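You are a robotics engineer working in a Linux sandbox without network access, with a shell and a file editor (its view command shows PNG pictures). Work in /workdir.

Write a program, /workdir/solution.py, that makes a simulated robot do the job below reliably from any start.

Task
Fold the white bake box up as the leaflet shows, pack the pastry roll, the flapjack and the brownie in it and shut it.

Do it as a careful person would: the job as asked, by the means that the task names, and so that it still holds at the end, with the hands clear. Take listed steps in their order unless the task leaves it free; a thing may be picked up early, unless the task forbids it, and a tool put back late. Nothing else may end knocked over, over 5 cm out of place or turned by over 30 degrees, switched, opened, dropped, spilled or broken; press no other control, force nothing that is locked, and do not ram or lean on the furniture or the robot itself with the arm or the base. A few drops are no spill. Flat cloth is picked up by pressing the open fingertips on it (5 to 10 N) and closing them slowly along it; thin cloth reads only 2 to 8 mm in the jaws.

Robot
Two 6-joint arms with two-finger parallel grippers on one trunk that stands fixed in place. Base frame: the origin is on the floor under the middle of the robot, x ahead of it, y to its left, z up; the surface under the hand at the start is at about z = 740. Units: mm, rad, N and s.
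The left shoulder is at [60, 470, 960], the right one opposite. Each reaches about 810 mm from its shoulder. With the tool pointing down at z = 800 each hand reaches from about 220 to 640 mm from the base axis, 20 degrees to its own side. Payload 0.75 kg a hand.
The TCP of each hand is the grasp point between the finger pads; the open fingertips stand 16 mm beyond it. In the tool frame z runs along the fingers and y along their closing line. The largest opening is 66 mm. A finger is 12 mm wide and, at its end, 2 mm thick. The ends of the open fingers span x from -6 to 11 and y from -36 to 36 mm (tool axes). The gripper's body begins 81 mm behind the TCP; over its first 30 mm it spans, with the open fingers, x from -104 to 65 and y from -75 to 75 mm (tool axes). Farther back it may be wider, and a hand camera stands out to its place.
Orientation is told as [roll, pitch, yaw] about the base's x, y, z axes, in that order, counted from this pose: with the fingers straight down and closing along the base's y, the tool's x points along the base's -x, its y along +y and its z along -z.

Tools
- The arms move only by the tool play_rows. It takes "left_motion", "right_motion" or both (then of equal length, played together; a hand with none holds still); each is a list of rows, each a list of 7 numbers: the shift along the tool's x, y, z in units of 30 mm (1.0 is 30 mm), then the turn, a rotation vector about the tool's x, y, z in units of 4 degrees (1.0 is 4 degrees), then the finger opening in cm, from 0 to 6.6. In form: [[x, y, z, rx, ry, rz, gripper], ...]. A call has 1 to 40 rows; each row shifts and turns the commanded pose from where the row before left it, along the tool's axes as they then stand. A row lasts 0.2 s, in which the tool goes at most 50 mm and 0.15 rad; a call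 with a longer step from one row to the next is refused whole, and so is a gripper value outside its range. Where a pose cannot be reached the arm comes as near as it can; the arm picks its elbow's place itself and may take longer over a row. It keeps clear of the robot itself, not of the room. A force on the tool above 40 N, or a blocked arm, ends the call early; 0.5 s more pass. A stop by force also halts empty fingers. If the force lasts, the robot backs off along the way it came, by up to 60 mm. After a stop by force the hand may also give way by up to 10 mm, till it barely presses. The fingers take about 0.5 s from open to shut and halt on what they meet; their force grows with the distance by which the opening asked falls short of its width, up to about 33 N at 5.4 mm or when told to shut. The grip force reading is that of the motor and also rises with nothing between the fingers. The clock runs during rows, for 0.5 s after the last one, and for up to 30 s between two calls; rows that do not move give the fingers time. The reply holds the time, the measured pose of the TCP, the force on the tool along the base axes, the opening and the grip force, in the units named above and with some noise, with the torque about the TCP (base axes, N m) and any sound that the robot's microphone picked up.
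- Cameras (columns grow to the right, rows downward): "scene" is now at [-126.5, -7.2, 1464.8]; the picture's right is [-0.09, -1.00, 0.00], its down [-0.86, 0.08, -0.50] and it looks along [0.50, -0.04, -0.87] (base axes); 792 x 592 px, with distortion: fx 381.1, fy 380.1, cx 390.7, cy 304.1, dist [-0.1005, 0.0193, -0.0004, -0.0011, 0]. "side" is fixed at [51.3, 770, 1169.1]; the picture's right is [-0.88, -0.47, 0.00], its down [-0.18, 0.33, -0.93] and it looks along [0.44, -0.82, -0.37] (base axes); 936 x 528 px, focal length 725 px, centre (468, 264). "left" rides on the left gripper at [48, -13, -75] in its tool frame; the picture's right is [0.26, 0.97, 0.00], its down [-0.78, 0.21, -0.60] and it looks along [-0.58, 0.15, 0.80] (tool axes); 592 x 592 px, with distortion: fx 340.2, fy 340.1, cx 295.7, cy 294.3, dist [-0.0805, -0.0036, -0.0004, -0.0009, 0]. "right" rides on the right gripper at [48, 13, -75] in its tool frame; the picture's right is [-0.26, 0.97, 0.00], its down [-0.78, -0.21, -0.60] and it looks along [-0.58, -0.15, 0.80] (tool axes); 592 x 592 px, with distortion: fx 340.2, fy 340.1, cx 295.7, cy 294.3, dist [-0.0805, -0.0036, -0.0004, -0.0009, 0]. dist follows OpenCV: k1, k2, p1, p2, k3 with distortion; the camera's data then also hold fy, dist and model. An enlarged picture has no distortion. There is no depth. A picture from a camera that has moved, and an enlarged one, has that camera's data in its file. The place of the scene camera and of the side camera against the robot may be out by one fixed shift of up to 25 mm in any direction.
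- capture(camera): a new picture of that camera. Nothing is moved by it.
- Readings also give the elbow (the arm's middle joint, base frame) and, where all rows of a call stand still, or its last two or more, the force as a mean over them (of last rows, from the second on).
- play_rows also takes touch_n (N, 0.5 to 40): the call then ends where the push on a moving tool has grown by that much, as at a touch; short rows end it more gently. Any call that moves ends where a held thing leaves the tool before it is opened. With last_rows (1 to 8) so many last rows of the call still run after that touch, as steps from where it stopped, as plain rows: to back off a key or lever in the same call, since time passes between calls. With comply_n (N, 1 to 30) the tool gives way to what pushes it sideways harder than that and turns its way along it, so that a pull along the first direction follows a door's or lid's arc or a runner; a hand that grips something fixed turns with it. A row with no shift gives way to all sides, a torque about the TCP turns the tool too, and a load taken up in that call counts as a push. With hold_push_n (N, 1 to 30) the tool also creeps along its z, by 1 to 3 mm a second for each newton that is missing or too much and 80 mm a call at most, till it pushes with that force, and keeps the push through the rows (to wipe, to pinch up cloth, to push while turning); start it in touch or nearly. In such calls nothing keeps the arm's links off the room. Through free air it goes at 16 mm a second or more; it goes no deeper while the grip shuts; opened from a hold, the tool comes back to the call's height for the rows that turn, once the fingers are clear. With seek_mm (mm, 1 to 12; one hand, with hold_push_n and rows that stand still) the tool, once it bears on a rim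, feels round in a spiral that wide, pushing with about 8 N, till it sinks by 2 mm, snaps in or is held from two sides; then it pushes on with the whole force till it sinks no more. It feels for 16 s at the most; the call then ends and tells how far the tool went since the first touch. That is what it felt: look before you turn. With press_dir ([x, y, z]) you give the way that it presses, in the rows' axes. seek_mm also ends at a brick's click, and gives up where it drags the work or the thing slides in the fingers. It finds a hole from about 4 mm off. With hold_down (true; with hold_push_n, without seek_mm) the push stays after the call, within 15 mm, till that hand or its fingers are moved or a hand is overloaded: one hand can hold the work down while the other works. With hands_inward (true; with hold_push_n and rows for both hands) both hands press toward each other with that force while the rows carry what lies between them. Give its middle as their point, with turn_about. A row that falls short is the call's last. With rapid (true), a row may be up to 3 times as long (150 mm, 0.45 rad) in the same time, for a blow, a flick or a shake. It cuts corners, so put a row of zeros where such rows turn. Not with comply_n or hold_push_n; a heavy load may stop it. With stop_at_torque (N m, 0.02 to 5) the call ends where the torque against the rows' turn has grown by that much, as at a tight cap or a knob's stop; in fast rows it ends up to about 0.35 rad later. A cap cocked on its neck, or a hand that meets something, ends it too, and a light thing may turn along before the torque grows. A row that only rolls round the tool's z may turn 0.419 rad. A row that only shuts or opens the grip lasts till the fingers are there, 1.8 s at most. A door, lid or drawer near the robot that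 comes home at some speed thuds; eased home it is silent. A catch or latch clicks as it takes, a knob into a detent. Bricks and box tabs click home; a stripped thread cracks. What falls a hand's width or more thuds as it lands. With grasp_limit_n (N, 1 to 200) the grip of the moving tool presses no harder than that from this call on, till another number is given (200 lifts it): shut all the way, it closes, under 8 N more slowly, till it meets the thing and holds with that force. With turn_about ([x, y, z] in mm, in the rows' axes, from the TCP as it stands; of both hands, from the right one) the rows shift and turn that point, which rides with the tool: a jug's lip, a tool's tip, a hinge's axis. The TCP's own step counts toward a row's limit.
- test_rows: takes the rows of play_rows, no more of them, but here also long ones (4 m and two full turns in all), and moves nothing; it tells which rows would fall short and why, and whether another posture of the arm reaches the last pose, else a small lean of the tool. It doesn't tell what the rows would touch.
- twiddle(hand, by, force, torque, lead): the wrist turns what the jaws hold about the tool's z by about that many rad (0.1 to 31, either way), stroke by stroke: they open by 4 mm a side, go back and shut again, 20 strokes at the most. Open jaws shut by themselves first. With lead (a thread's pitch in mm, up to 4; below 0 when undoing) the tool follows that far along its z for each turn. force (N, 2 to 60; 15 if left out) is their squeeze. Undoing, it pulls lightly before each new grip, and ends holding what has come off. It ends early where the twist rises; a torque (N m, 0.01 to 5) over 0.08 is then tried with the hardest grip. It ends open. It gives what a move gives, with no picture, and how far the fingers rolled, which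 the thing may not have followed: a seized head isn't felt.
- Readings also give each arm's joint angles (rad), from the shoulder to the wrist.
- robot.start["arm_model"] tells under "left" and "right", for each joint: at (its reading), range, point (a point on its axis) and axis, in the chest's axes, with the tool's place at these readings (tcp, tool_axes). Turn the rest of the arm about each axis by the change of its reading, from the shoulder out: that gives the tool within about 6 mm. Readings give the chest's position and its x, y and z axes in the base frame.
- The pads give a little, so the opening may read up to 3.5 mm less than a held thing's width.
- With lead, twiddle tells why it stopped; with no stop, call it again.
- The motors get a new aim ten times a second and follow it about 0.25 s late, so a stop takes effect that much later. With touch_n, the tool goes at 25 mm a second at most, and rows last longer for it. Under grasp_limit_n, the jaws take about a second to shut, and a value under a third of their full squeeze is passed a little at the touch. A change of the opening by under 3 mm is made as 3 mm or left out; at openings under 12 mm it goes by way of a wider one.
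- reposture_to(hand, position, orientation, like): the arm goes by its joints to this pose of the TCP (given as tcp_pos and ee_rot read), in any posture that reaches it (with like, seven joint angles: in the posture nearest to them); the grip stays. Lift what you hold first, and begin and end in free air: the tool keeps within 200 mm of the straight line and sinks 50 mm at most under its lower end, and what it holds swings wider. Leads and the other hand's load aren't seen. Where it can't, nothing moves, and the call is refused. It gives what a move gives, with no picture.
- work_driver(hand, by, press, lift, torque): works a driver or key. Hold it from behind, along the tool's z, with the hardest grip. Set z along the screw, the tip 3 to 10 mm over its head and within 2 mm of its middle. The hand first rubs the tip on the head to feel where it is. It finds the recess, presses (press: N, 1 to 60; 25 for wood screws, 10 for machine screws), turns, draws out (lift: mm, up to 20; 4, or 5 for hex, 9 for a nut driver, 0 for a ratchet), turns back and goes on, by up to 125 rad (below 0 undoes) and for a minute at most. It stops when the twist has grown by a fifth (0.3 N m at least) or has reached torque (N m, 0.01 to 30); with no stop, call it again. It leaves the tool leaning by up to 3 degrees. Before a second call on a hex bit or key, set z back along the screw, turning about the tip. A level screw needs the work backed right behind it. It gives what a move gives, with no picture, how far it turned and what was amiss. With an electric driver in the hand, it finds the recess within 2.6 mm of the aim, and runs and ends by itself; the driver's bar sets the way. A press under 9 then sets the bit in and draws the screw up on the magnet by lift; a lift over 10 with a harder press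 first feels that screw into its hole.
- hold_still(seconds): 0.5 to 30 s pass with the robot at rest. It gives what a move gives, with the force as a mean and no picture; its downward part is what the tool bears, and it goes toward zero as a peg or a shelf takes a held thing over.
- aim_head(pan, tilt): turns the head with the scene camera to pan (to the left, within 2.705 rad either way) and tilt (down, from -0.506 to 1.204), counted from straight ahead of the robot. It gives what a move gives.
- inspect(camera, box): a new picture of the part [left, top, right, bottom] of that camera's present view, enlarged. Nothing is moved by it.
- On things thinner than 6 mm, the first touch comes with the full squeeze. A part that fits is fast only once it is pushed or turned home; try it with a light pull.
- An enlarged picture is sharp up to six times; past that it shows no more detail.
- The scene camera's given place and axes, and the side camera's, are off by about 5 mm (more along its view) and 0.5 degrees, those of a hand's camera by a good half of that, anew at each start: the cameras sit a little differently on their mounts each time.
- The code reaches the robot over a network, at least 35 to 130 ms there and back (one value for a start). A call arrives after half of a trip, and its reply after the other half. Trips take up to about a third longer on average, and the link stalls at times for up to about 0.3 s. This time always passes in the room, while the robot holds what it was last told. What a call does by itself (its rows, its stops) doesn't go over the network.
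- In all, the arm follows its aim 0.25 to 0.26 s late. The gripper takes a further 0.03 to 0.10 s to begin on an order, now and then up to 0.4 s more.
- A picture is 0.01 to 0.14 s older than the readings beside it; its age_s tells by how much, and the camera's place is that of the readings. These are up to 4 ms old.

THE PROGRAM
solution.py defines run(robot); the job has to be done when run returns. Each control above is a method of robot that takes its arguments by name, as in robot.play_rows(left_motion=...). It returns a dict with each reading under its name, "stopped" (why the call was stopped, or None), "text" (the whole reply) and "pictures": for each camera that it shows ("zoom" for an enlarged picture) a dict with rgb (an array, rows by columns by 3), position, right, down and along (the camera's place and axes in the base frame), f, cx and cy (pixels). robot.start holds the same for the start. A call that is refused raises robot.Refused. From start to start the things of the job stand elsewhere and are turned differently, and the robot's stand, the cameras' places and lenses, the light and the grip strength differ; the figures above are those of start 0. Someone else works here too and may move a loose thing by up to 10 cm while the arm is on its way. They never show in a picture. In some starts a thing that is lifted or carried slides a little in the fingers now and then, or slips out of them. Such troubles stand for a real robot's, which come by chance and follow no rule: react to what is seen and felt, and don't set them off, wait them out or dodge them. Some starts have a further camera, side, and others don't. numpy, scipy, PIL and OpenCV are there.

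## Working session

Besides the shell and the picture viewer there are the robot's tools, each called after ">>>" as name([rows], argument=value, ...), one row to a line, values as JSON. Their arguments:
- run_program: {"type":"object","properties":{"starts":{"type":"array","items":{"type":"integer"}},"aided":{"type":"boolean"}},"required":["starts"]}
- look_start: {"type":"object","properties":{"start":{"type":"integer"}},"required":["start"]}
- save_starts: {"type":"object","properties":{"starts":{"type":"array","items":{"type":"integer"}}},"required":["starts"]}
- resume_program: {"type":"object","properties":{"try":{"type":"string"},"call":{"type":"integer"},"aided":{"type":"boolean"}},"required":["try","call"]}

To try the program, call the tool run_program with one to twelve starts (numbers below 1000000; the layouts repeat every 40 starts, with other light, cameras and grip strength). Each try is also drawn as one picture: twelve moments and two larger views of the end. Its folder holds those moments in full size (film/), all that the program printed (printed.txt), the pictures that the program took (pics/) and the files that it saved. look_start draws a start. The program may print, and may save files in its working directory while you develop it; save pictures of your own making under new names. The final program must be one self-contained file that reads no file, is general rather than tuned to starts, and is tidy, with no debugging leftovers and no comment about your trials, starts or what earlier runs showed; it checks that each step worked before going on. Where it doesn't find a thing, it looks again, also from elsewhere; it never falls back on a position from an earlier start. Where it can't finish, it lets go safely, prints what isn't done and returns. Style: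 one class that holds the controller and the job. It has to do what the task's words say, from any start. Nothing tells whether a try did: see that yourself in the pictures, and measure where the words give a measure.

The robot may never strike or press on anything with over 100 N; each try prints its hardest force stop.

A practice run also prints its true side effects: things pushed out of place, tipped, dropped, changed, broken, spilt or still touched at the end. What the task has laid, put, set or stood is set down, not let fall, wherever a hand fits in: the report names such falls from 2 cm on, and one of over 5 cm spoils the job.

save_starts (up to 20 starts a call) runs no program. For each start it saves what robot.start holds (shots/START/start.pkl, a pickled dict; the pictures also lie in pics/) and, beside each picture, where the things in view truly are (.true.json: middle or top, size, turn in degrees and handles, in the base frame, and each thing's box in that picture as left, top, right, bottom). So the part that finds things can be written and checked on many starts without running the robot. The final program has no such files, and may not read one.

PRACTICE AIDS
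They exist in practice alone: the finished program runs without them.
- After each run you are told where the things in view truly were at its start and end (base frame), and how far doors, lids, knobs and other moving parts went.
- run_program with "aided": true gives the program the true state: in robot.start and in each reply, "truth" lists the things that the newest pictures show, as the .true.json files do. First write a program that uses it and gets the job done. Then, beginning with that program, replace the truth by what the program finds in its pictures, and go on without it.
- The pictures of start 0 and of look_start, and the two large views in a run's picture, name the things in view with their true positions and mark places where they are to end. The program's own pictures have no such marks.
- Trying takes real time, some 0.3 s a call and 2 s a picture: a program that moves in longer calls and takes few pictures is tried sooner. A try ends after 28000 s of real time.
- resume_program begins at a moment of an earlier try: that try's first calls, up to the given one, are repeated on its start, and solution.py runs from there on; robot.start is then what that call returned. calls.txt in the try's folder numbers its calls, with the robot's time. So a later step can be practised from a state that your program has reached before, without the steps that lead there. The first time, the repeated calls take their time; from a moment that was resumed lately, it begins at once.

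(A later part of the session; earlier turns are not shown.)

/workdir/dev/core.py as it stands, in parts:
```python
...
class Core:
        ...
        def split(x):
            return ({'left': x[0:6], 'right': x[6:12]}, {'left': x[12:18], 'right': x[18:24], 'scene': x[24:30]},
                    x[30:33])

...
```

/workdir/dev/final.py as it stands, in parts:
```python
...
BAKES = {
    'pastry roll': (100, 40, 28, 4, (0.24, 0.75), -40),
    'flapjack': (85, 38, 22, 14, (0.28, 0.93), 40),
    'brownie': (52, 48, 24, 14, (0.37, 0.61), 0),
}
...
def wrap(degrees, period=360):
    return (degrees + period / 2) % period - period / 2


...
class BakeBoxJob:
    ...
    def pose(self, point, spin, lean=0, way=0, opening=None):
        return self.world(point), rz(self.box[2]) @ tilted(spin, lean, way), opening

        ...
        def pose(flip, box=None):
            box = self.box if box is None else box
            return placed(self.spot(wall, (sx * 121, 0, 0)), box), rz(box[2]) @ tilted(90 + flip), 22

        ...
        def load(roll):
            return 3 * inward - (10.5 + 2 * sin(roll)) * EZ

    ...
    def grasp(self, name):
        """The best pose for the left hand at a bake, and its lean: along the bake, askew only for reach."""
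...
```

View /workdir/pics/mont.png

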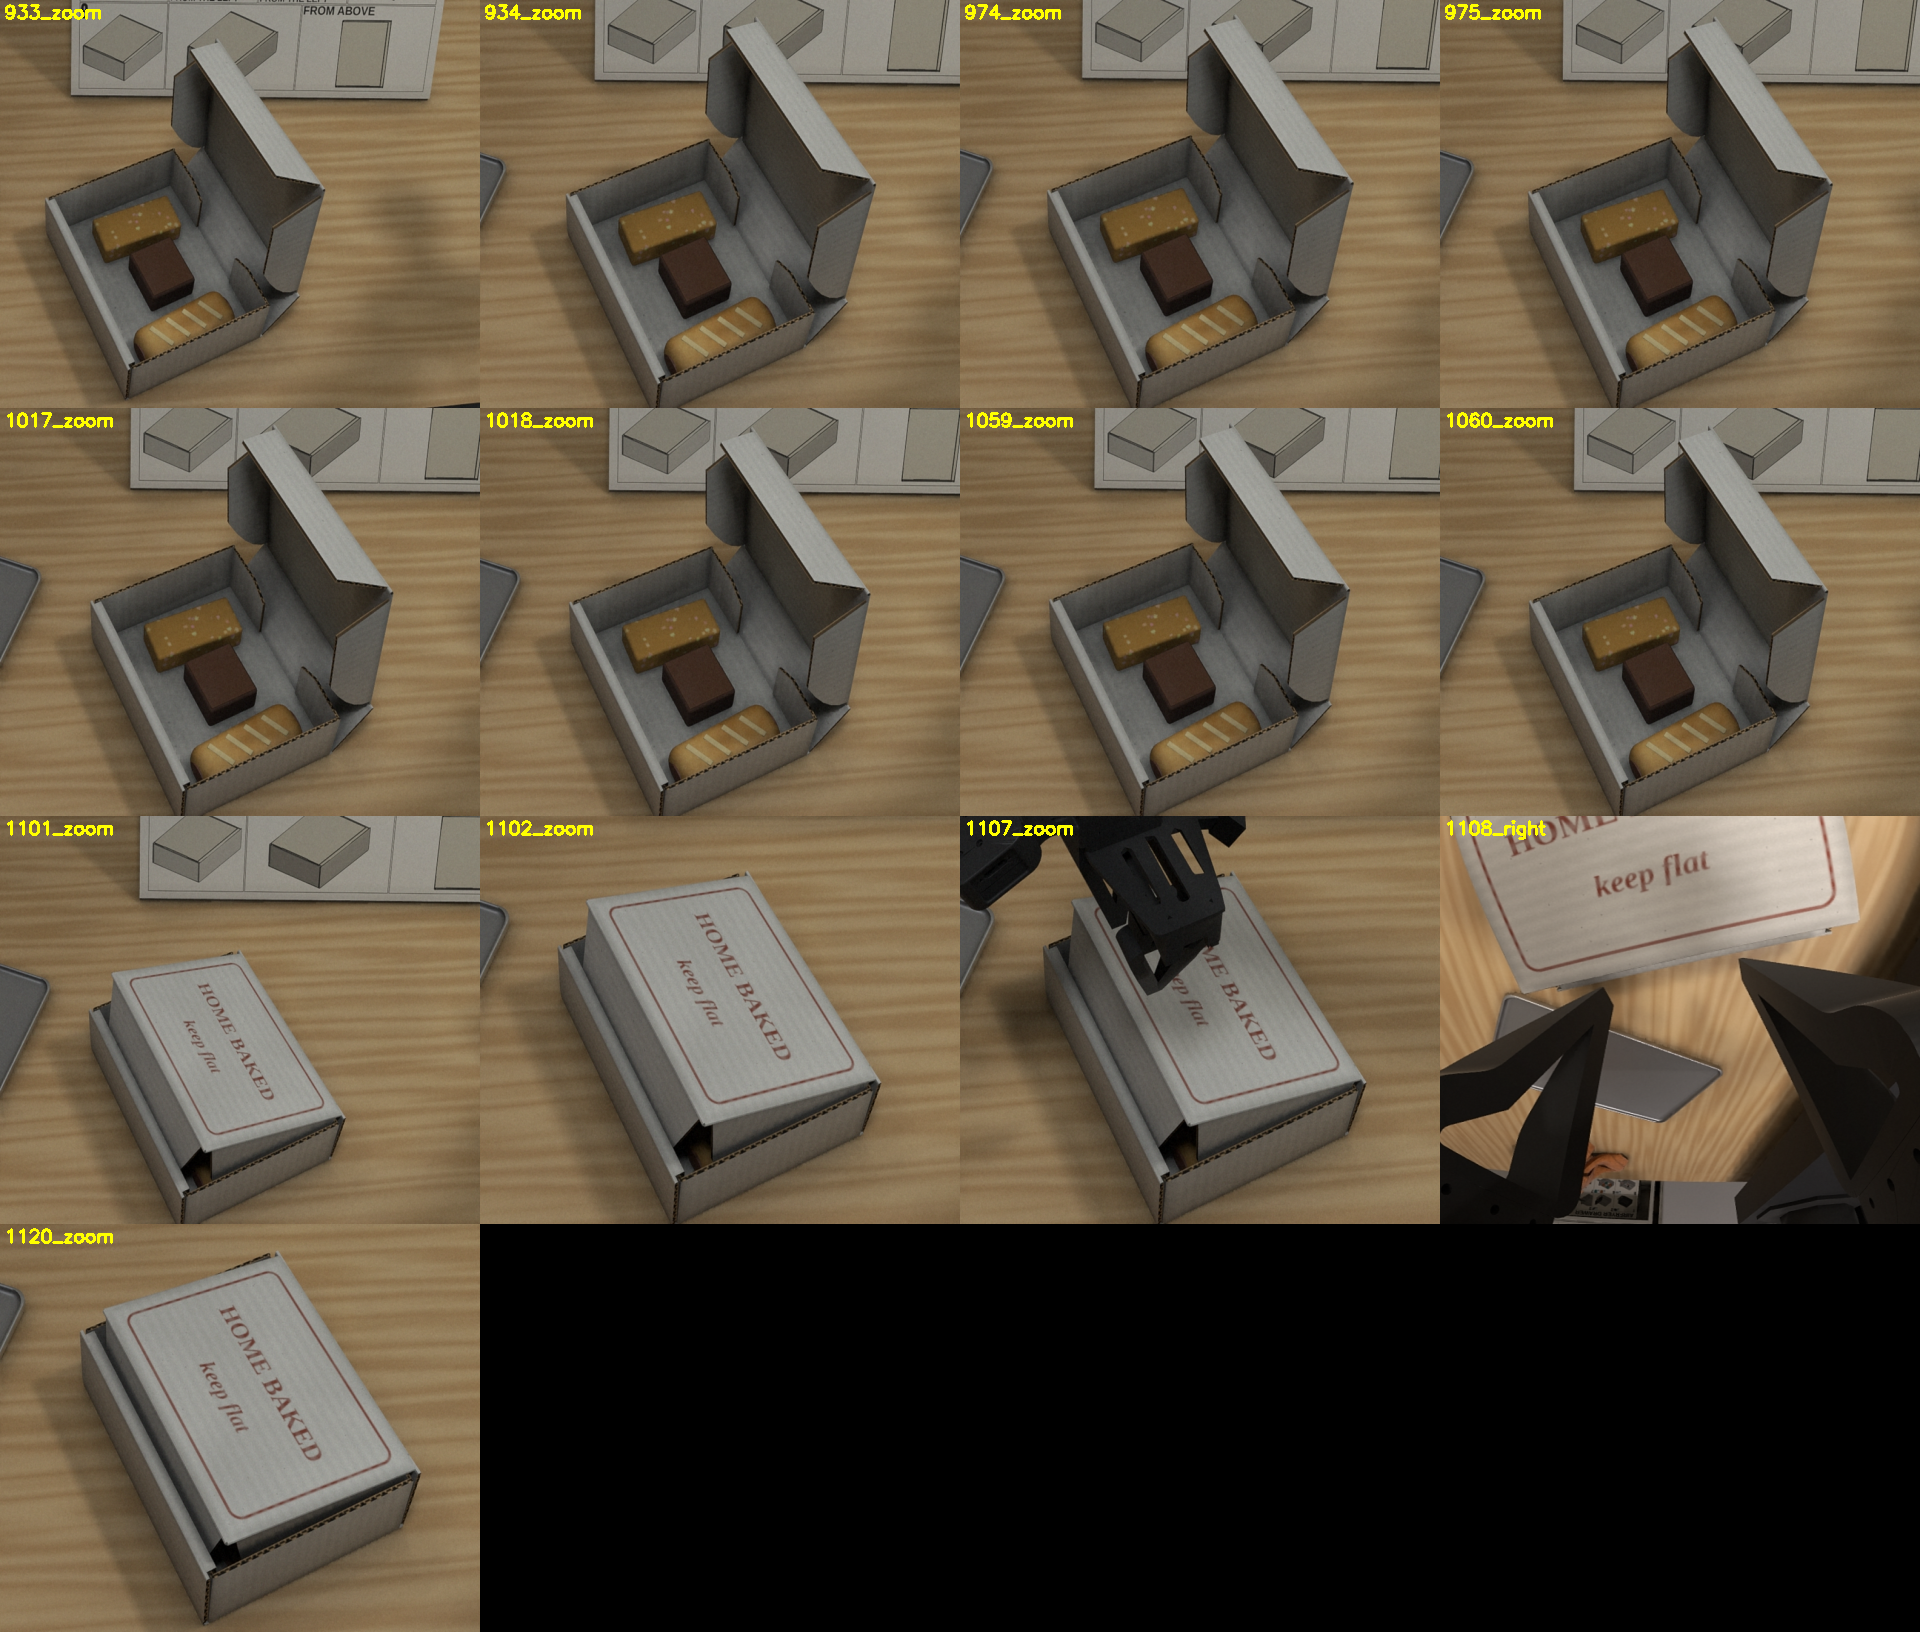

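```bash
cd /workdir && grep -n "^BAKES" -A6 src/p1.py; for d in runs/085_* runs/082_*; do echo "== $d $(grep -h '  bakes' $d/log.txt | tail -1 | cut -c1-160)"; awk '/shut the lid|sweep_lid/{f=1} f' $d/log.txt | grep -o "RW[0-9]*\|LW[0-9]*" | tr '\n' ' '; awk '/sweep_lid/{exit} {print}' $d/log.txt | grep -o "RW[0-9]*\|LW[0-9]*\|RLW[0-9]*\|LLW[0-9]*" | awk '{a[substr($0,1,2)]=$0} END{for(k in a) printf "before:%s ",a[k]; print ""}'; done
```

```text
48:BAKES = {
49-    'pastry roll': (100, 40, 28, 4, (0.24, 0.75), -40),
50-    'flapjack': (85, 38, 22, 14, (0.28, 0.93), 40),
51-    'brownie': (52, 48, 24, 14, (0.37, 0.61), 0),
52-}
53-WOOD = np.array([0.18, 0.47])
54-
== runs/085_start42 [1061]   bakes pa -58,-10,8 (err 4,-1,-1) fl 54,-6,-6 (err 2,-1,-1) br 7,-10,-88 (err 13,-3,3)
RW88 RW88 RW88 before:RW91 before:LW89 
== runs/085_start44 [926]   bakes pa -59,-4,5 (err 3,-2,-2) fl 54,-8,-5 (err 0,-4,-1) br 3,-16,9 (err 7,-9,9)
RW92 RW90 RW90 before:RW94 before:LW90 
== runs/085_start70 [944]   bakes pa -61,-3,-0 (err -8,2,-3) fl 50,-4,2 (err -10,3,1) br 1,-6,-89 (err -7,5,3)
RW90 before:RW90 before:LW90 
== runs/085_start71 [861]   bakes pa -60,-3,3 (err 2,1,0) fl 51,-3,1 (err -1,1,2) br 2,-6,88 (err 4,4,-1)
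RW93 RW93 RW93 before:RW95 before:LW90 
== runs/085_start72 [878]   bakes fl 56,-5,-0 (err -9,-8,-0) br 14,-16,-88 (err 7,-8,1)
RW91 before:RW92 before:LW90 
== runs/085_start73 [861]   bakes pa -60,-3,0 (err 2,-4,-2) fl 56,-4,-3 (err 1,-3,-3) br 0,-5,-90 (err 3,-1,-0)
RW89 before:RW89 before:LW90 
== runs/085_start74 [950]   bakes pa -62,-5,7 (err -5,1,-0) fl 54,-1,-3 (err -7,2,-0) br -4,-3,0 (err -7,4,0)
RW88 RW88 RW88 before:RW91 before:LW89 
== runs/085_start75 [962]   bakes pa -60,-3,6 (err -2,-4,1) fl 55,-8,-4 (err -2,-5,-1) br -2,-3,4 (err -2,-0,4)
RW94 before:RW94 before:LW91 
== runs/085_start76 [941]   bakes pa -61,-11,6 (err -4,0,-2) fl 52,-6,-7 (err -7,0,-0) br -3,-6,-89 (err -4,1,0)
RW88 RW88 RW88 before:RW91 before:LW90 
== runs/085_start77 [932]   bakes pa -60,-3,5 (err -10,-3,-1) fl 54,-8,-4 (err -11,-1,1) br 0,-1,3 (err -9,0,3)
RW92 RW92 RW92 before:RW95 before:LW91 
== runs/085_start78 [917]   bakes pa -61,-6,8 (err -2,-4,-0) fl 53,-7,-4 (err -3,-3,-1) br 1,-2,-87 (err -2,0,2)
RW89 RW89 RW89 before:RW92 before:LW89 
== runs/085_start79 [811]   bakes fl 55,-4,-4 (err -5,-5,-2) br 4,-8,87 (err 1,-4,-4)
RW91 before:RW92 before:LW91 
== runs/082_start43 [909]   bakes pa -58,-8,6 (err -4,-5,-3) fl 54,-6,-3 (err -7,-7,-0) br 4,-8,85 (err -1,-6,-5)
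RW89 before:RW90 before:LW90 
== runs/082_start59 [863]   bakes pa -58,-8,7 (err -1,-1,0) fl 53,-9,-7 (err -3,-2,-1) br 14,-10,-90 (err 12,2,-0)
RW95 RW93 RW93 RW93 RW93 RW93 before:RW97 before:LW90 
== runs/082_start60 [1012]   bakes pa -62,-3,4 (err -1,-1,-1) fl 54,-4,-7 (err -1,0,-2) br 10,-8,89 (err 9,0,-1)
RW88 before:RW88 before:LW90 
== runs/082_start61 [1004]   bakes pa -58,-17,10 (err -1,-1,-1) fl 56,-11,-7 (err -1,0,-0) br 9,-10,-86 (err 9,-4,5)
RW92 RW89 RW89 RW89 RW88 RW88 before:RW94 before:LW90 
== runs/082_start62 [876]   bakes pa -60,-5,4 (err 0,0,-2) fl 53,-9,-4 (err -2,-0,-1) br 4,-2,88 (err 2,5,-2)
RW90 before:RW91 before:LW90 
== runs/082_start63 [853]   bakes pa -60,-4,6 (err -4,-2,-2) fl 54,-4,-5 (err -4,-2,-3) br 1,-6,87 (err -3,-2,-3)
RW93 RW89 RW89 RW89 RW89 RW89 before:RW96 before:LW91 
== runs/082_start64 [879]   bakes pa -59,-7,3 (err -8,0,-3) fl 52,-13,-6 (err -9,-1,-1) br 2,-7,88 (err -5,-0,-3)
RW93 RW93 RW93 before:RW96 before:LW90 
== runs/082_start65 [877]   bakes pa 363,155,-31 (err -2,-2,2) fl 304,198,-41 (err -0,-3,0) br 240,247,63 (err -2,-0,2)
before:RW90 before:LW90 
== runs/082_start66 [883]   bakes pa -60,-7,4 (err 4,-1,-4) fl 56,-7,-7 (err 2,0,-1) br 4,-4,86 (err 7,-2,-4)
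RW89 RW88 RW88 before:RW94 before:LW92 
== runs/082_start67 [862]   bakes pa -59,-5,5 (err -5,-2,-2) fl 52,-6,-3 (err -7,-2,-0) br 1,-13,-88 (err -2,-7,2)
RW90 RW90 RW90 before:RW91 before:LW91 
== runs/082_start68 [910]   bakes pa -61,-8,8 (err -5,-5,-1) fl 52,-10,-3 (err -5,-7,0) br 0,-4,-81 (err -3,-0,9)
RW88 RW88 RW88 RW88 RW88 before:RW92 before:LW91 
== runs/082_start69 [884]   bakes pa -60,-4,7 (err -2,2,2) fl 54,-11,-6 (err -3,-0,-0) br 7,-17,-88 (err 7,-2,2)
RW93 before:RW94 before:LW90 
```

```bash
cd /workdir && sed -n 20,60p src/p1.py && sed -n 1,75p src/p2.py && cat dev/dry.py | head -60
```

```text
Q_MIN = np.array([-3.05, -1.81, 0.26, -3.05, -1.83, -3.05])
Q_MAX = np.array([3.05, 1.22, 3.10, 3.05, 2.19, 3.05])
STIFFNESS = np.array([200., 130, 160, 60, 100, 40])
DOWN = np.diag([-1., 1, -1])
FLANGE = np.array([[0, 0, 1.], [0, 1, 0], [-1, 0, 0]])
TIP = np.array([3.8, 0, 16.3])
HAND_CORNERS = np.array([(x, y, -97) for x, y in ((-108, 0), (61, 0), (0, 75), (0, -75))] + [(0, 0, 0), (0, 0, -216)])
EX, EY, EZ = np.eye(3)
ZERO = np.zeros(3)
TABLE, CARD, KEPT_SHARE = 740., 3., 0.58

# Places (x, y, yaw) of the box at which the arms reach what they need, clear of the tray and the leaflet.
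FOR_WALLS = (390, -235, 0)
FOR_LOCKING = (368, -122, 0)
FOR_NEAR_WING = (388, -150, 0)
FOR_FAR_WING = (382, -135, -8)
FOR_FLAP = (372, -135, -8)
FOR_PACKING = (360, -135, 20)

# Views for the hands' calibration: fingertips from the middle of the blank, then spin, lean and way of the lean.
VIEWS = {
    RIGHT: [(-60, 20, 190, 0, 0, 0), (-70, 20, 130, 0, 30, -110), (-30, 0, 140, 90, 25, -150),
            (-40, 90, 120, 45, 35, 160), (-20, 60, 150, -60, 30, -150), (-60, 80, 100, 20, 20, -60)],
    LEFT: [(20, 310, 160, -130, 45, 50), (50, 210, 150, -130, 35, 100), (-110, 330, 190, -150, 45, 140),
           (-60, 270, 90, 40, 45, 100), (10, 200, 90, 30, 40, 80), (-110, 140, 130, 20, 45, 150)],
}

# Name: length, width, height, squareness, colour (log red/green and red/blue against the card's), lane in the box.
BAKES = {
    'pastry roll': (100, 40, 28, 4, (0.24, 0.75), -40),
    'flapjack': (85, 38, 22, 14, (0.28, 0.93), 40),
    'brownie': (52, 48, 24, 14, (0.37, 0.61), 0),
}
WOOD = np.array([0.18, 0.47])


def mirrored(half):
    return half + [(-x, y) for x, y in half[::-1]]


def blank_panels():
class BakeBoxJob:
    """The controller of both arms and the job. A step that fails raises RuntimeError."""

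    def __init__(self, robot):
        self.robot, self.last = robot, robot.start
        self.troubles = (RuntimeError, robot.Refused)
        self.offset = {h: np.zeros(6) for h in HANDS}
        self.cam_error = {camera: np.zeros(6) for camera in (*HANDS, 'scene')}
        self.tints, self.scene = {}, None
        self.slide = {h: np.zeros(6) for h in HANDS}
        self.bias = {h: np.zeros((2, 6)) for h in HANDS}
        self.load = {h: ZERO for h in HANDS}
        self.grip = {h: 66. for h in HANDS}
        self.sent = {h: self.read_joints(h) for h in HANDS}
        self.goal = dict(self.sent)
        self.box = np.array(FOR_WALLS, float)
        self.angle = dict.fromkeys(HINGES, 0.)
        self.doubt = dict.fromkeys(HINGES, 0.)
        self.bakes = {}
        self.carrying = self.clicked = False

    # ------------------------------------------------------------ arms

    def call(self, name, **args):
        reply = getattr(self.robot, name)(**args)
        self.last = {**self.last, **reply}
        self.clicked |= bool(re.search('heard.*click', reply.get('text', '')))
        return reply

    def wait(self, seconds):
        self.call('hold_still', seconds=seconds)

    def opening(self, hand):
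        return self.last[hand + '_opening']

    def read_joints(self, hand):
        coarse = np.delete(np.array(self.last[hand + '_joint angles'], float), 2)
        tool = Rotation.from_euler('xyz', self.last[hand + '_ee_rot']).as_matrix() @ DOWN
        fine = ik(hand, np.array(self.last[hand + '_tcp_pos'], float), tool, coarse)
        return coarse if fine is None or np.abs(fine - coarse).max() > 0.006 else (fine + coarse) / 2

    def tip_pose(self, hand, q):
        """The true middle of the fingertips and the tool's axes at these joint readings."""
        p, tool = fk(hand, q + self.offset[hand])
        return p + tool @ TIP, tool

    def aim(self, hand):
        return self.tip_pose(hand, self.goal[hand])[0]

    def lag(self, hand):
        """How far the fingertips are from where they should be."""
        return self.tip_pose(hand, self.read_joints(hand))[0] - self.aim(hand)

    def solve(self, hand, tip, tool, near=None):
        """The joint readings for a pose, with the tool leant off the wrist's singular line; None out of reach."""
        for _ in range(25):
            q = ik(hand, tip - tool @ TIP, tool, None if near is None else near + self.offset[hand])
            if q is None:
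                return None
            q = q - self.offset[hand]
            if abs(q[4]) > 0.15:
                break
            tool = rotmat(np.copysign(0.01, q[4]) * chain(hand, q + self.offset[hand])[3][4]) @ tool
        return q if (q > Q_MIN + 0.01).all() and (q < Q_MAX - 0.01).all() else None

    def drive(self, hand, q, load):
        """The joint command under which the soft arm comes to q, against its friction and pushing with the load."""
        g, slide = gravity(hand, q), self.slide[hand]
        sag = np.array([0, 3.0, 4.0, 15, 0, 0]) * g
        friction = np.array([3.5, 17 + 0.7 * abs(g[1]), 10, 3.5, 4.5, 4.5])
        learnt = (self.bias[hand][0] * (1 - slide) + self.bias[hand][1] * (1 + slide)) / 2
        p, tool, points, axes = chain(hand, q)
        push = np.cross(axes, p + tool @ TIP - points) @ load / 1000 / STIFFNESS
        return np.clip(q + (slide * friction - sag) / 1000 + learnt + push, Q_MIN, Q_MAX)

"""Runs every step without a robot, to catch slips of the pen and poses out of reach."""
import sys,traceback; sys.path.insert(0,'/workdir/dev')
from final import *
import final
class Dry(BakeBoxJob):
    def __init__(s,box):
        s.offset={h:np.zeros(6) for h in HANDS}
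        q={h:s.solve(h,REST[h],DOWN) for h in HANDS}; s.q=q
        class R: start={'right_finger_force':5,'left_finger_force':5,'time':0}; Refused=KeyError
        super().__init__(R); s.box=np.array(box,float); s.troubles=(RuntimeError,); s.n=0; s.inbox=set()
        s.bakes={'pastry roll':np.array([545.,222,-106]),'flapjack':np.array([474.,248,-115]),'brownie':np.array([401.,275,-102])}
    def read_joints(s,h): return s.goal[h] if hasattr(s,'goal') else s.q[h]
    def call(s,name,**a): s.n+=1; return dict(stopped=None,text='')
    def opening(s,h): return 38 if s.carrying or sys._getframe(1).f_code.co_name=='put' else max(s.grip[h],3)
    def look(s,*a,**k): return True
    def choose(s,g): s.angle.update(g[0])
    def find_blank(s): pass
    def calibrate(s,*h): pass
    def colour_view(s,*a): return None
    def find_bakes(s,n): pass
    def put(s,n): super().put(n); s.bakes[n]=np.array([*s.world((BAKES[n][5],-6,0))[:2],s.box[2]-90])
    def bear_down(s,*a): r=super().bear_down(*a); s.clicked=True; return r
    def press_lid(s): super().press_lid()
final.fit_bake=lambda v,n,p,s:(p,2,0)
final.print=lambda t: None if t.startswith('done') else print(t)
for box in ((388,-37,4),(444,-196,-156)):
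    j=Dry(box); j.work(); print('dry',box,j.n,'calls')
```

```bash
cd /workdir && sed -n 75,300p src/p2.py
```

```text
    def rows(self, hand, q, grip, load):
        """The rows that take the commanded pose on to these joint angles, opening and push."""
        self.slide[hand] = np.clip(self.slide[hand] + (q - self.goal[hand]) / 0.002, -1, 1)
        command = self.drive(hand, q, load)
        (p0, t0), (p1, t1) = fk(hand, self.sent[hand]), fk(hand, command)
        twist = rotvec(t0.T @ t1)
        count = int(max(np.linalg.norm(p1 - p0) / 48, np.linalg.norm(twist) / 0.145)) + 1
        self.goal[hand], self.sent[hand], self.grip[hand], self.load[hand] = q, command, grip, load
        return [[*map(float, (t0 @ rotmat(twist * k / count)).T @ (p1 - p0) / count / 30),
                 *map(float, np.degrees(twist) / count / 4), float(np.clip(grip / 10, 0, 6.6))] for k in range(count)]

    def play(self, hand, steps, **options):
        """Plays steps (joint angles, opening, push), going on where a call ends early for a harmless reason."""
        shortfalls = 0
        while steps:
            rows, owners = [], []
            for index, step in enumerate(steps):
                rows += self.rows(hand, *step)
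                owners += [index] * (len(rows) - len(owners))
                if len(rows) > 34:
                    break
            reply, done = self.call('play_rows', **{hand + '_motion': rows}, **options), owners[-1] + 1
            stopped, short = reply['stopped'], re.search(r'out of reach.*?row (\d+)', reply['text'])
            if stopped or short:
                self.resync(hand)
            if short:
                done, shortfalls = owners[min(int(short.group(1)), len(owners)) - 1] + 1, shortfalls + 1
                if shortfalls > 5:
                    raise RuntimeError(f'the {hand} arm cannot follow')
            if stopped:
                other = HANDS[hand == LEFT]
                kept = self.goal[other], self.grip[other], self.load[other]
                self.resync(other)
                if self.carrying or 'left the tool' not in stopped:
                    raise RuntimeError(stopped)
                self.call('play_rows', **{other + '_motion': self.rows(other, *kept)})
                row = re.search(r'row (\d+)', stopped)
                done = owners[min(int(row.group(1)), len(owners)) - 1] + 1 if row else done
                self.call('play_rows', **{hand + '_motion': self.rows(hand, *steps[done - 1])})
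            steps = steps[done:]

    def resync(self, hand):
        """Makes the commanded pose the measured one, so that it is known again."""
        q = self.read_joints(hand)
        p, tool = fk(hand, q)
        try:
            self.call('reposture_to', hand=hand, position=p.tolist(),
                      orientation=Rotation.from_matrix(tool @ DOWN).as_euler('xyz').tolist())
        except self.robot.Refused:
            pass
        self.sent[hand], self.goal[hand] = q, np.clip(self.read_joints(hand), Q_MIN + 0.02, Q_MAX - 0.02)
        self.slide[hand], self.load[hand] = np.zeros(6), ZERO

    def move(self, hand, *points, speed=100, spin=0.45, **options):
        """Goes straight through points (tip, tool, opening, push); what is None or left out stays as it is."""
        q, steps = self.goal[hand], []
        old = (*self.tip_pose(hand, q), self.grip[hand], self.load[hand])
        for point in points:
            new = [last if x is None else x for x, last in zip((*point, None, None, None, None), old)]
            twist = rotvec(new[1] @ old[1].T)
            count = int(np.ceil(max(np.linalg.norm(new[0] - old[0]) / speed, np.linalg.norm(twist) / spin,
                                    np.linalg.norm(new[3] - old[3]) / 15, 0.1) / 0.2))
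            for u in np.arange(1, count + 1) / count:
                tip, _, grip, load = (a + u * (b - a) for a, b in zip(old, new))
                q = self.solve(hand, tip, rotmat(u * twist) @ old[1], q)
                if q is None:
                    raise RuntimeError(f'the {hand} hand cannot reach {np.round(new[0])}')
                steps.append((q, grip, load))
            old = new
        self.play(hand, steps, **options)

    def swing(self, hand, tip, tool, grip=None):
        """Goes by the joints through free air, with no part of the hand sinking under the lower end of the way."""
        start, end = self.goal[hand], self.solve(hand, tip, tool)
        if end is None:
            raise RuntimeError(f'the {hand} hand cannot reach {np.round(tip)}')

        def lowest(q):
            p, axes = self.tip_pose(hand, q)
            return p[2] + (HAND_CORNERS @ axes[2]).min()

        change, floor, steps = np.abs(end - start), min(lowest(start), lowest(end)), []
        count = int(max(change @ [700, 650, 500, 200, 220, 0] / 26, change.sum() / 0.1, 1)) + 1
        for q in np.linspace(start, end, count + 1)[1:]:
            q = q - EY[[0, 1, 0, 0, 0, 0]] * max(floor - lowest(q), 0) / 400
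            steps.append((q, self.grip[hand] if grip is None else grip, ZERO))
        self.play(hand, steps)

    def settle(self, hand):
        """In free air: takes out what friction and sag have left between the aim and the readings."""
        for _ in range(3):
            error, slide = self.goal[hand] - self.read_joints(hand), self.slide[hand]
            wrong = np.flatnonzero(np.abs(error) * [550, 500, 350, 200, 220, 60] > 1.2)
            if not len(wrong):
                return
            for j in wrong:
                if abs(slide[j]) > 0.9:
                    way = int(slide[j] > 0)
                    self.bias[hand][way, j] = np.clip(self.bias[hand][way, j] + 0.5 * error[j], -0.012, 0.012)
                slide[j] = np.sign(error[j])
            self.move(hand, (), ())

    def push(self, hand, force):
        self.move(hand, (None, None, None, -force * EZ))

    def squeeze(self, hand, opening, force=200):
        self.move(hand, (None, None, opening), (), grasp_limit_n=force)

    def rise(self, hand, height):
        """Stops pushing and takes the fingertips up to this height over the table, drawing in where it must."""
        tip, tool = self.tip_pose(hand, self.goal[hand])
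        if tip[2] < TABLE + height - 1 or self.load[hand].any():
            tip[2] = max(tip[2], TABLE + height)
            while np.linalg.norm(tip - 216 * tool[:, 2] - SHOULDER[hand]) > 602:
                tip = tip + 3 * unit(SHOULDER[hand] - tip)
            self.move(hand, (None, None, None, ZERO), (tip,), speed=120)

    def travel(self, hand, pose, height):
        """Goes, no lower than this height, to stand over a pose (tip, tool, opening)."""
        self.rise(hand, height)
        self.swing(hand, np.r_[pose[0][:2], max(TABLE + height, pose[0][2] + 15)], *pose[1:3])

    def descend(self, hand, pose):
        """Goes level to stand over a pose, then straight down to it."""
        self.move(hand, (np.r_[pose[0][:2], self.aim(hand)[2]], *pose[1:]), pose, speed=70)

    def land(self, hand, pose, force, **options):
        """Comes down on a surface from above and presses on it."""
        tip, tool, grip = pose
        self.descend(hand, (tip + 8 * EZ, tool, grip))
        self.settle(hand)
        self.move(hand, (tip,), (None, None, None, -force * EZ), speed=20, **options)

    def park(self, hand):
        if np.linalg.norm(self.aim(hand) - REST[hand]) > 40:
            self.rise(hand, min(self.box_height() + 25, 230 if hand == RIGHT else 110))
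            self.swing(hand, REST[hand], DOWN, 66)
            self.resync(hand)

    def withdraw(self):
        """Lets go of whatever is held, a bake only once it is low, and takes both hands out of the way."""
        carrying, self.carrying = self.carrying, False
        for hand in HANDS:
            self.resync(hand)
            if hand == LEFT and carrying and self.opening(hand) > 15:
                low = np.r_[self.aim(hand)[:2], min(self.aim(hand)[2], TABLE + 14)]
                try:
                    self.move(hand, (low,), speed=25, touch_n=8)
                except self.troubles:
                    pass
            self.squeeze(hand, min(66, self.opening(hand) + (10 if hand == LEFT and self.bakes else 28)))
        try:
            self.park(RIGHT)
        except self.troubles:
            pass
        self.park(LEFT)
        self.park(RIGHT)

    def best_flip(self, poses):
        """Which way round (0 or 180) the right hand goes through poses(flip) with the least roll of its wrist."""
        def roll(flip):
            q, most = None, 0
            for tip, tool, *_ in poses(flip):
                q = self.solve(RIGHT, tip, tool, q)
                if q is None:
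                    break
                most = max(most, abs(q[5]))
            return most + 10 * (q is None)
        return min((0, 180), key=roll)

    def reach(self, pose, rolls):
        """The last of these rolls up to which the right hand follows pose(roll) smoothly."""
        q, best = self.goal[RIGHT], rolls[0]
        for roll in rolls:
            new = self.solve(RIGHT, *pose(roll)[:2], q)
            if new is None or new[1] > 1.05 or (roll > rolls[0] and np.abs(new - q).max() > 0.25):
                break
            best, q = roll, new
        return best

    # ------------------------------------------------------------ the box's frame

    def state(self, angles=()):
        return np.r_[self.box, list({**self.angle, **dict(angles)}.values())]

    def world(self, point):
        return placed(point, self.box)

    def local(self, point):
        return (point - self.world(ZERO)) @ rz(self.box[2])

    def spot(self, panel, point, angles=()):
        """Where a point of the flat blank (z from the card's middle, inward) lies in the box's frame."""
        spins, shifts = frames(self.state(angles))
        return self.local(spins[INDEX[panel]] @ point + shifts[INDEX[panel]])

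    def box_height(self):
        return np.vstack(panel_corners(self.state()))[:, 2].max() - TABLE

    def pose(self, point, spin, lean=0, way=0, opening=None):
        return self.world(point), rz(self.box[2]) @ tilted(spin, lean, way), opening

    def leaning(self, hand, point, lean, opening=0):
        """A pose at a point of the box with the wrist leant towards the shoulder, for reach."""
        tip = self.world(point)
        way = bearing(SHOULDER[hand] - tip)
        return tip, tilted(way + 180, lean, way), opening

    def stand(self, foot, way, roll, width, flip, opening=None):
        """A pose with one fingertip at the foot and the other that far off towards 'way', raised by the roll."""
        across = rz(way) @ [cos(roll), 0, sin(roll)]
        return self.pose(foot + across * width / 2, way - 90 + flip, roll, way + 180,
                         width if opening is None else opening)

    def expect(self, name, angle, doubt):
        self.angle[name], self.doubt[name] = angle, doubt

    # ------------------------------------------------------------ seeing

    def view(self, camera, around=None, size=None):
        """A picture and its camera's true pose; of the scene camera also enlarged, around a point."""
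        if around is None:
            pic = dict(self.call('capture', camera=camera)['pictures'][camera])
            self.scene = pic if camera == 'scene' else self.scene
        else:
```

```bash
cd /workdir && sed -n 300,481p src/p2.py | grep -n "def " ; awk '/def colour_view/,0' src/p2.py; awk '/^def fit_bake/,/^class/' src/p1.py | head -90
```

```text
17:    def cam_pose(self, pic):
26:    def box_view(self):
31:    def fit(self, views, state, slack):
37:    def locate(self, view, yaws):
43:    def look(self, *hinges, hand=None):
60:            def merit(angle):
71:    def survey(self, *hinges):
81:    def choose(self, guesses):
91:    def hover(self, pose, *hinges, height=80):
104:    def colour_view(self, camera, *zoom):
114:    def find_bakes(self, wanted):
122:    def find_blank(self):
137:    def calibrate(self, *hands):
164:    def adjust(self, matches, fingers):
171:        def misfit(match, places, cam):
174:        def residuals(y):
    def colour_view(self, camera, *zoom):
        """A view with each pixel's tint against the card's, and with where no black arm or finger hides it."""
        pic, cam = self.view(camera, *zoom)
        card, wood = self.tints[camera]
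        rgb = cv2.GaussianBlur(pic['smooth'], (0, 0), 1)
        pic['tints'] = ((tints(rgb) - card) * WOOD.sum() / (wood - card).sum()).astype(np.float32)
        black = (rgb[..., 0] < 0.28 * np.percentile(rgb[..., 0], 95)) & (pic['tints'][..., 0] < 0.2)
        pic['unhidden'] = 1 - (black & (pic['clear'] < 0.5)).astype(np.float32)
        return pic, cam

    def find_bakes(self, wanted):
        self.park(LEFT)
        for zoom in ((np.array([450, 90, TABLE]), 400), (np.array([430, -100, TABLE]), 450), ()):
            self.bakes = search_bakes(self.colour_view('scene', *zoom))
            if wanted in self.bakes:
                return
        raise RuntimeError(f'the {wanted} is not to be seen')

    def find_blank(self):
        for hand in HANDS:
            self.resync(hand)
            self.park(hand)
        for pan, tilt in ((-0.1, 0.9), (-0.4, 0.9), (0.25, 0.9), (-0.1, 0.7)):
            self.call('aim_head', pan=pan, tilt=tilt)
            self.box = self.locate(self.view('scene'), np.arange(0, 360, 5))[0][:3]
            view = self.box_view()
            self.box = self.fit([view], self.state(), 8)[0][:3]
            match = match_outline(*view, self.state())
            if match:
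                self.box[2] = wrap(self.box[2])
                return self.adjust([match], {})
        raise RuntimeError('the flat box is not to be seen')

    def calibrate(self, *hands):
        """Finds the arms' joint offsets and the cameras' true mounts from views of the flat blank."""
        for _ in range(3):
            start, matches, fingers = self.box.copy(), [match_outline(*self.box_view(), self.state())], {}
            for hand in hands:
                middle, pics = self.world((0, -60, 0)), []
                for x, y, z, *turn in VIEWS[hand]:
                    tip, tool = middle + (x, y, z), tilted(*turn)
                    if self.solve(hand, tip, tool) is not None:
                        self.swing(hand, tip, tool, 66)
                        self.settle(hand)
                        view = self.view(hand)
                        pics.append(view[0])
                        matches.append(match_outline(*view, self.state()))
                fingers[hand] = match_fingers(hand, pics) if pics else None
                self.park(hand)
            self.survey()
            matches = [m for m in matches if m]
            cameras = [m['pic']['camera'] for m in matches]
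            unmoved = self.misplaced(start) < 6
            if unmoved and 'scene' in cameras and all(cameras.count(hand) >= 3 for hand in hands):
                self.adjust(matches, fingers)
                for camera in set(cameras):
                    self.tints[camera] = np.median([m['tints'] for m in matches if m['pic']['camera'] == camera], 0)
                return
        raise RuntimeError('the cameras do not make out the flat box')

    def adjust(self, matches, fingers):
        """Takes on the joint offsets, camera mounts and place of the blank that explain all matches together."""
        spread = np.r_[[0.015, 0.015, 0.015, 0.05, 0.03, 0.05] * 2, ([3.] * 3 + [0.004] * 3) * 2,
                       [15.] * 3, [0.01] * 3, 100, 100, 60]
        prior = np.r_[np.zeros(30), self.box]
        start = np.concatenate([*self.offset.values(), *self.cam_error.values(), self.box])

        def misfit(match, places, cam):
            return ((project(match['pic'], places, *cam) - match['found']) * match['normal']).sum(1)

        def residuals(y):
            *parts, self.box = np.split(y * spread + prior, range(6, 31, 6))
            self.offset, self.cam_error = dict(zip(HANDS, parts)), dict(zip(self.cam_error, parts[2:]))
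            return np.concatenate([misfit(m, self.world(m['points']), self.cam_pose(m['pic'])) / 2 for m in matches]
                                  + [misfit(m, m['points'], mount(hand, self.cam_error[hand]))
                                     for hand, m in fingers.items()] + [y])

        residuals(least_squares(residuals, (start - prior) / spread, loss='soft_l1', f_scale=1.5, max_nfev=30).x)

def fit_bake(view, name, start, spread):
    """Fits a bake's outline to the patch of its colour: its place (x, y, yaw), a mark of up to 3 and its tint."""
    (pic, cam), shape = view, bake_shape(name)
    scale = pic['f'] / np.linalg.norm(placed(15 * EZ, start) - cam[0])

    def outline(place):
        hull = cv2.convexHull(project(pic, placed(shape, place), *cam).astype(np.float32))[:, 0]
        hull = np.vstack([hull, hull[:1]])
        run = np.r_[0, np.cumsum(np.linalg.norm(np.diff(hull, axis=0), axis=1))]
        rim = np.stack([np.interp(np.linspace(0, run[-1], 72, endpoint=False), run, c) for c in hull.T], 1)
        outward = unit(np.roll(rim, -1, 0) - np.roll(rim, 1, 0))[:, ::-1] * [scale, -scale]
        inside = [rim.mean(0) + share * (rim - rim.mean(0)) for share in (0.25, 0.55)]
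        return np.array(inside + [rim + d * outward for d in (-4, -1.5, 1.5, 4)])

    def mark(place):
        lines = outline(place)
        seen = (lines > 0).all(-1) & (lines < pic['rgb'].shape[1::-1]).all(-1)
        return (likeness(pic, name, lines) * seen).mean(1) @ [0.5, 0.5, 0.5, 0.5, -0.5, -0.5]

    spread = np.array([spread, spread, 1.5 * spread])
    fit = minimize(lambda x: 0.02 * x @ x - mark(start + x * spread), np.zeros(3), method='Nelder-Mead',
                   options=dict(initial_simplex=np.vstack([ZERO, np.eye(3)]) - 0.25, xatol=0.03, fatol=0.003))
    place = start + fit.x * spread
    return place, mark(place), np.median(sample(pic['tints'], outline(place)[:2]).reshape(-1, 2), 0)


def search_bakes(view, cell=3.):
    """The places (x, y, yaw) of the bakes that show in a view, by name."""
    pic, cam = view
    grid, half, options = table_grid(cell, TABLE + 17), int(75 / cell), []
    for name, (length, width, _, _, colour, _) in BAKES.items():
        alike = np.pad(likeness(pic, name, project(pic, grid, *cam)) * in_view(*view, grid), half).astype(np.float32)
        corners = np.array([(1, 1, 0), (1, -1, 0), (-1, -1, 0), (-1, 1, 0)]) * [length + 4, width + 4, 0] / 2
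        yaws, matches = np.arange(0, 180, 10), []
        for yaw in yaws:
            shape = stamp([corners @ rz(yaw).T], cell, half)
            pattern = 1.6 * shape - 0.6 * cv2.dilate(shape, np.ones((7, 7)))
            matches.append(cv2.matchTemplate(alike, pattern.astype(np.float32), cv2.TM_CCORR))
        best, fits = np.max(matches, 0), [(None, 0.)]
        for _ in range(4):
            at = np.unravel_index(best.argmax(), best.shape)
            best[np.linalg.norm(grid - grid[at], axis=-1) < 35] = -np.inf
            place, mark, tint = fit_bake(view, name, np.r_[grid[at][:2], yaws[np.argmax([m[at] for m in matches])]], 8)
            if mark > 1.3:
                fits.append((place, mark - min(np.linalg.norm((tint - colour) * [6, 2]), 1.5) - 0.7))
        options.append(fits)

    def merit(choice):
        spots = [place[:2] for place, _ in choice if place is not None]
        apart = all(np.linalg.norm(a - b) > 30 for a, b in itertools.combinations(spots, 2))
        return sum(mark for _, mark in choice) if apart else -1

    choice = max(itertools.product(*options), key=merit)
    return {name: place for name, (place, _) in zip(BAKES, choice) if place is not None}
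```

```bash
cd /workdir && cat > dev/graspmap.py <<'E'
import sys,glob,json; sys.path.insert(0,'/workdir/dev')
from final import *
class J(BakeBoxJob):
    def __init__(s): s.offset={h:np.zeros(6) for h in HANDS}; s.bakes={}
j=J()
def best(n,p):
    j.bakes[n]=np.array(p,float)
    try: pose,turn,tilt=j.grasp(n)[:3]
    except RuntimeError: return 'out'
    tool=pose((*p[:2],p[2]+turn),tilt)[1]
    return f'lean {pose.__defaults__[1]} tilt {tilt} skew {wrap(turn,90):.0f}'
print(best('flapjack',(655,141,-101)),'|',best('flapjack',(640,141,-112)))
for f in sorted(glob.glob('shots/*/pics/*scene*.true.json'),key=lambda f:int(f.split('/')[1])):
    k=int(f.split('/')[1])
    if k>=40: continue
    T=json.load(open(f)); T=T if isinstance(T,list) else T['things']
    T={t['name']:t for t in T}
    out=[]
    for n in BAKES:
        if n in T:
            p=(*T[n]['centre'][:2],T[n]['yaw']); b=best(n,p)
            if not b.endswith('tilt 0 skew 0'): out.append(f'{n[:2]} {np.round(p)} d{np.hypot(p[0]-60,p[1]-470):.0f} {b}')
    if out: print(k,out)
E
python dev/graspmap.py
```

```text
lean 30 tilt 24 skew 0 | lean 30 tilt 24 skew 10
5 ['br [294. 160. -67.] d388 lean 30 tilt -6 skew 0']
25 ['pa [ 656.  132. -103.] d685 lean 30 tilt 24 skew 10', 'fl [ 584.  154. -112.] d612 lean 30 tilt 12 skew 0']
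```

```bash
cd /workdir && sed -n 60,100p src/p1.py; sed -n 62,98p src/p3.py; sed -n 137,165p src/p3.py; ls shots | wc -l; python - <<'E'
import glob,json,numpy as np
ds=[]
for f in glob.glob('shots/*/pics/*scene*.true.json'):
    k=int(f.split('/')[1]); T=json.load(open(f)); T=T if isinstance(T,list) else T['things']; T={t['name']:t for t in T}
    ds.append((max(np.hypot(T[n]['centre'][0]-60,T[n]['centre'][1]-470) for n in('flapjack','brownie','pastry roll') if n in T).round(),k))
print(sorted(ds)[::-1][:14]); print({n:T[n].get('size') for n in T if 'box' not in n})
E
```

```text
def blank_panels():
    """Name: parent, a point of the hinge, the way from the hinge to the free end, outline; all lying flat."""
    panels = {
        'base': (None, (0, 0), (0, 1), mirrored([(91.5, 74), (91.5, -74)])),
        'front': ('base', (0, 74), (0, 1), mirrored([(92.4, 125.2), (92.4, 74)])),
        'top': ('front', (0, 125.2), (0, 1), mirrored([(88.6, 131.9), (88.6, 125.2)])),
        'inner': ('top', (0, 131.9), (0, 1), mirrored([(85.5, 180), (88.4, 131.9)])),
        'back': ('base', (0, -74), (0, -1), mirrored([(91.4, -74), (91.4, -125)])),
        'lid': ('back', (0, -125), (0, -1), mirrored([(87, -125), (87, -263.2)])),
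        'flap': ('lid', (0, -263.2), (0, -1), mirrored([(82, -263.2), (70.5, -305.5)])),
    }
    for s, side in ((1, 'left'), (-1, 'right')):
        for name, parent, at, way, shape in (
                ('side', 'base', (91.5, 0), (1, 0), [(91.5, 72), (142, 72), (142, -72), (91.5, -72)]),
                ('front ear', side + ' side', (118, 70.7), (0, 1),
                 [(94.6, 70.7), (94.6, 129.5), (130.5, 129.5), (140, 110.5), (140, 70.7)]),
                ('back ear', side + ' side', (118, -70.7), (0, -1),
                 [(140, -70.7), (140, -110.5), (130.5, -129.5), (94.6, -129.5), (94.6, -70.7)]),
                ('wing', 'lid', (86.8, -210), (1, 0),
                 [(86.8, -132), (97, -134), (110, -146), (122, -163), (129.5, -179), (129.5, -239.5), (86.8, -255)])):
            panels[f'{side} {name}'] = (parent, (s * at[0], at[1]), (s * way[0], way[1]),
                                        [(s * x, y) for x, y in shape][::s])
    return panels


PANELS = blank_panels()
HINGES = list(PANELS)[1:]
SIDES = ('right side', 'left side')
INDEX = {name: i for i, name in enumerate(PANELS)}


# ---------------------------------------------------------------- geometry and kinematics

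def sin(degrees):
    return np.sin(np.radians(degrees))


def cos(degrees):
    return np.cos(np.radians(degrees))


    def hinge(self, name):
        """A point of a hinge that lies flat, the way to its panel's free edge, and the distance to that edge."""
        _, at, way, shape = PANELS[name]
        length = 54.8 if name == 'top' else max((np.array(shape) - at) @ way)
        return np.array([*at, CARD]), np.array([*way, 0.]), length

    def crease(self, name, least, rest, station=None):
        """Folds a panel up, with the box at a station, till it stays at no less than the least angle."""
        def over(flip):
            at, way, length = self.hinge(name)
            return self.stand(at - way * 8, bearing(way), 0, 66, flip)

        def act():
            if station is None:
                self.draw_near()
            else:
                self.place(station, 32 if rounds else 12)
            rounds.append(name)
            at, way, _ = self.hinge(name)
            flip = self.best_flip(lambda f: [self.stand(at - way * 15, bearing(way), roll, 50, f)
                                             for roll in (0, 20, 40)])
            if np.linalg.norm(self.aim(RIGHT) - over(flip)[0]) > 120:
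                self.hover(lambda: over(flip), name, height=max(80, self.box_height() + 25))
            if self.angle[name] < (36 if len(rounds) < 4 else 47):
                self.pry(name, flip, len(misses))
            elif self.angle[name] < 66:
                self.bend(name, flip, rest / KEPT_SHARE)
            else:
                self.stroke(name, flip, rest / KEPT_SHARE)
            self.hover(lambda: over(flip), name)
            if self.angle[name] < 6:
                misses.append(name)

        rounds, misses = [], []
        self.insist(lambda: self.angle[name] >= least, act, 12)

    def pry(self, name, flip, misses):
    def bend(self, name, flip, peak):
        """Grips a raised panel by its faces, close to the hinge, and bends it on."""
        at, way, length = self.hinge(name)

        def pose(roll, opening=None):
            return self.stand(at + 13 * (cos(roll) * EZ - sin(roll) * way), bearing(way), roll, 0, flip, opening)

        roll, width = np.clip(self.angle[name] - 60, -17, 0), min(60, length * cos(self.angle[name]) + 16)
        outer = at + way * (length * cos(self.angle[name]) + 9) + 2 * EZ
        self.descend(RIGHT, self.stand(outer - (way * cos(roll) + EZ * sin(roll)) * width, bearing(way), roll, width,
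                                       flip))
        self.doubt[name] = 30
        self.move(RIGHT, pose(roll, 0), (), (), speed=25, grasp_limit_n=24)
        self.wait(1)
        self.move(RIGHT, pose(0))
        if not 0.9 < self.opening(RIGHT) < 18:
            raise RuntimeError('the panel is not between the fingers')
        most = self.reach(pose, range(0, int(min(peak - 89, 55)), 2))
        self.move(RIGHT, pose(min(most, 11)), pose(min(most, 22)), spin=0.35)
        if self.opening(RIGHT) > 6:
            most = min(most, 22)
            self.expect(name, 45, 15)
        else:
            self.move(RIGHT, *[pose(roll) for roll in np.linspace(min(most, 22), most, 4)[1:]], spin=0.35)
            self.expect(name, KEPT_SHARE * (90 + most), 10)
        self.wait(8)
        self.move(RIGHT, pose(most / 2), pose(0))
        self.squeeze(RIGHT, 20 + length * cos(self.angle[name]))

40
[(np.float64(685.0), 25), (np.float64(623.0), 34), (np.float64(613.0), 2), (np.float64(586.0), 10), (np.float64(581.0), 4), (np.float64(575.0), 30), (np.float64(571.0), 18), (np.float64(564.0), 29), (np.float64(556.0), 22), (np.float64(554.0), 1), (np.float64(552.0), 16), (np.float64(549.0), 21), (np.float64(549.0), 13), (np.float64(546.0), 17)]
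{'pastry roll': [100.0, 40.0, 28.0], 'flapjack': [85.0, 38.0, 22.0], 'brownie': [52.0, 48.0, 24.0], 'baking sheet': [160.0, 250.0, 8.0]}
```

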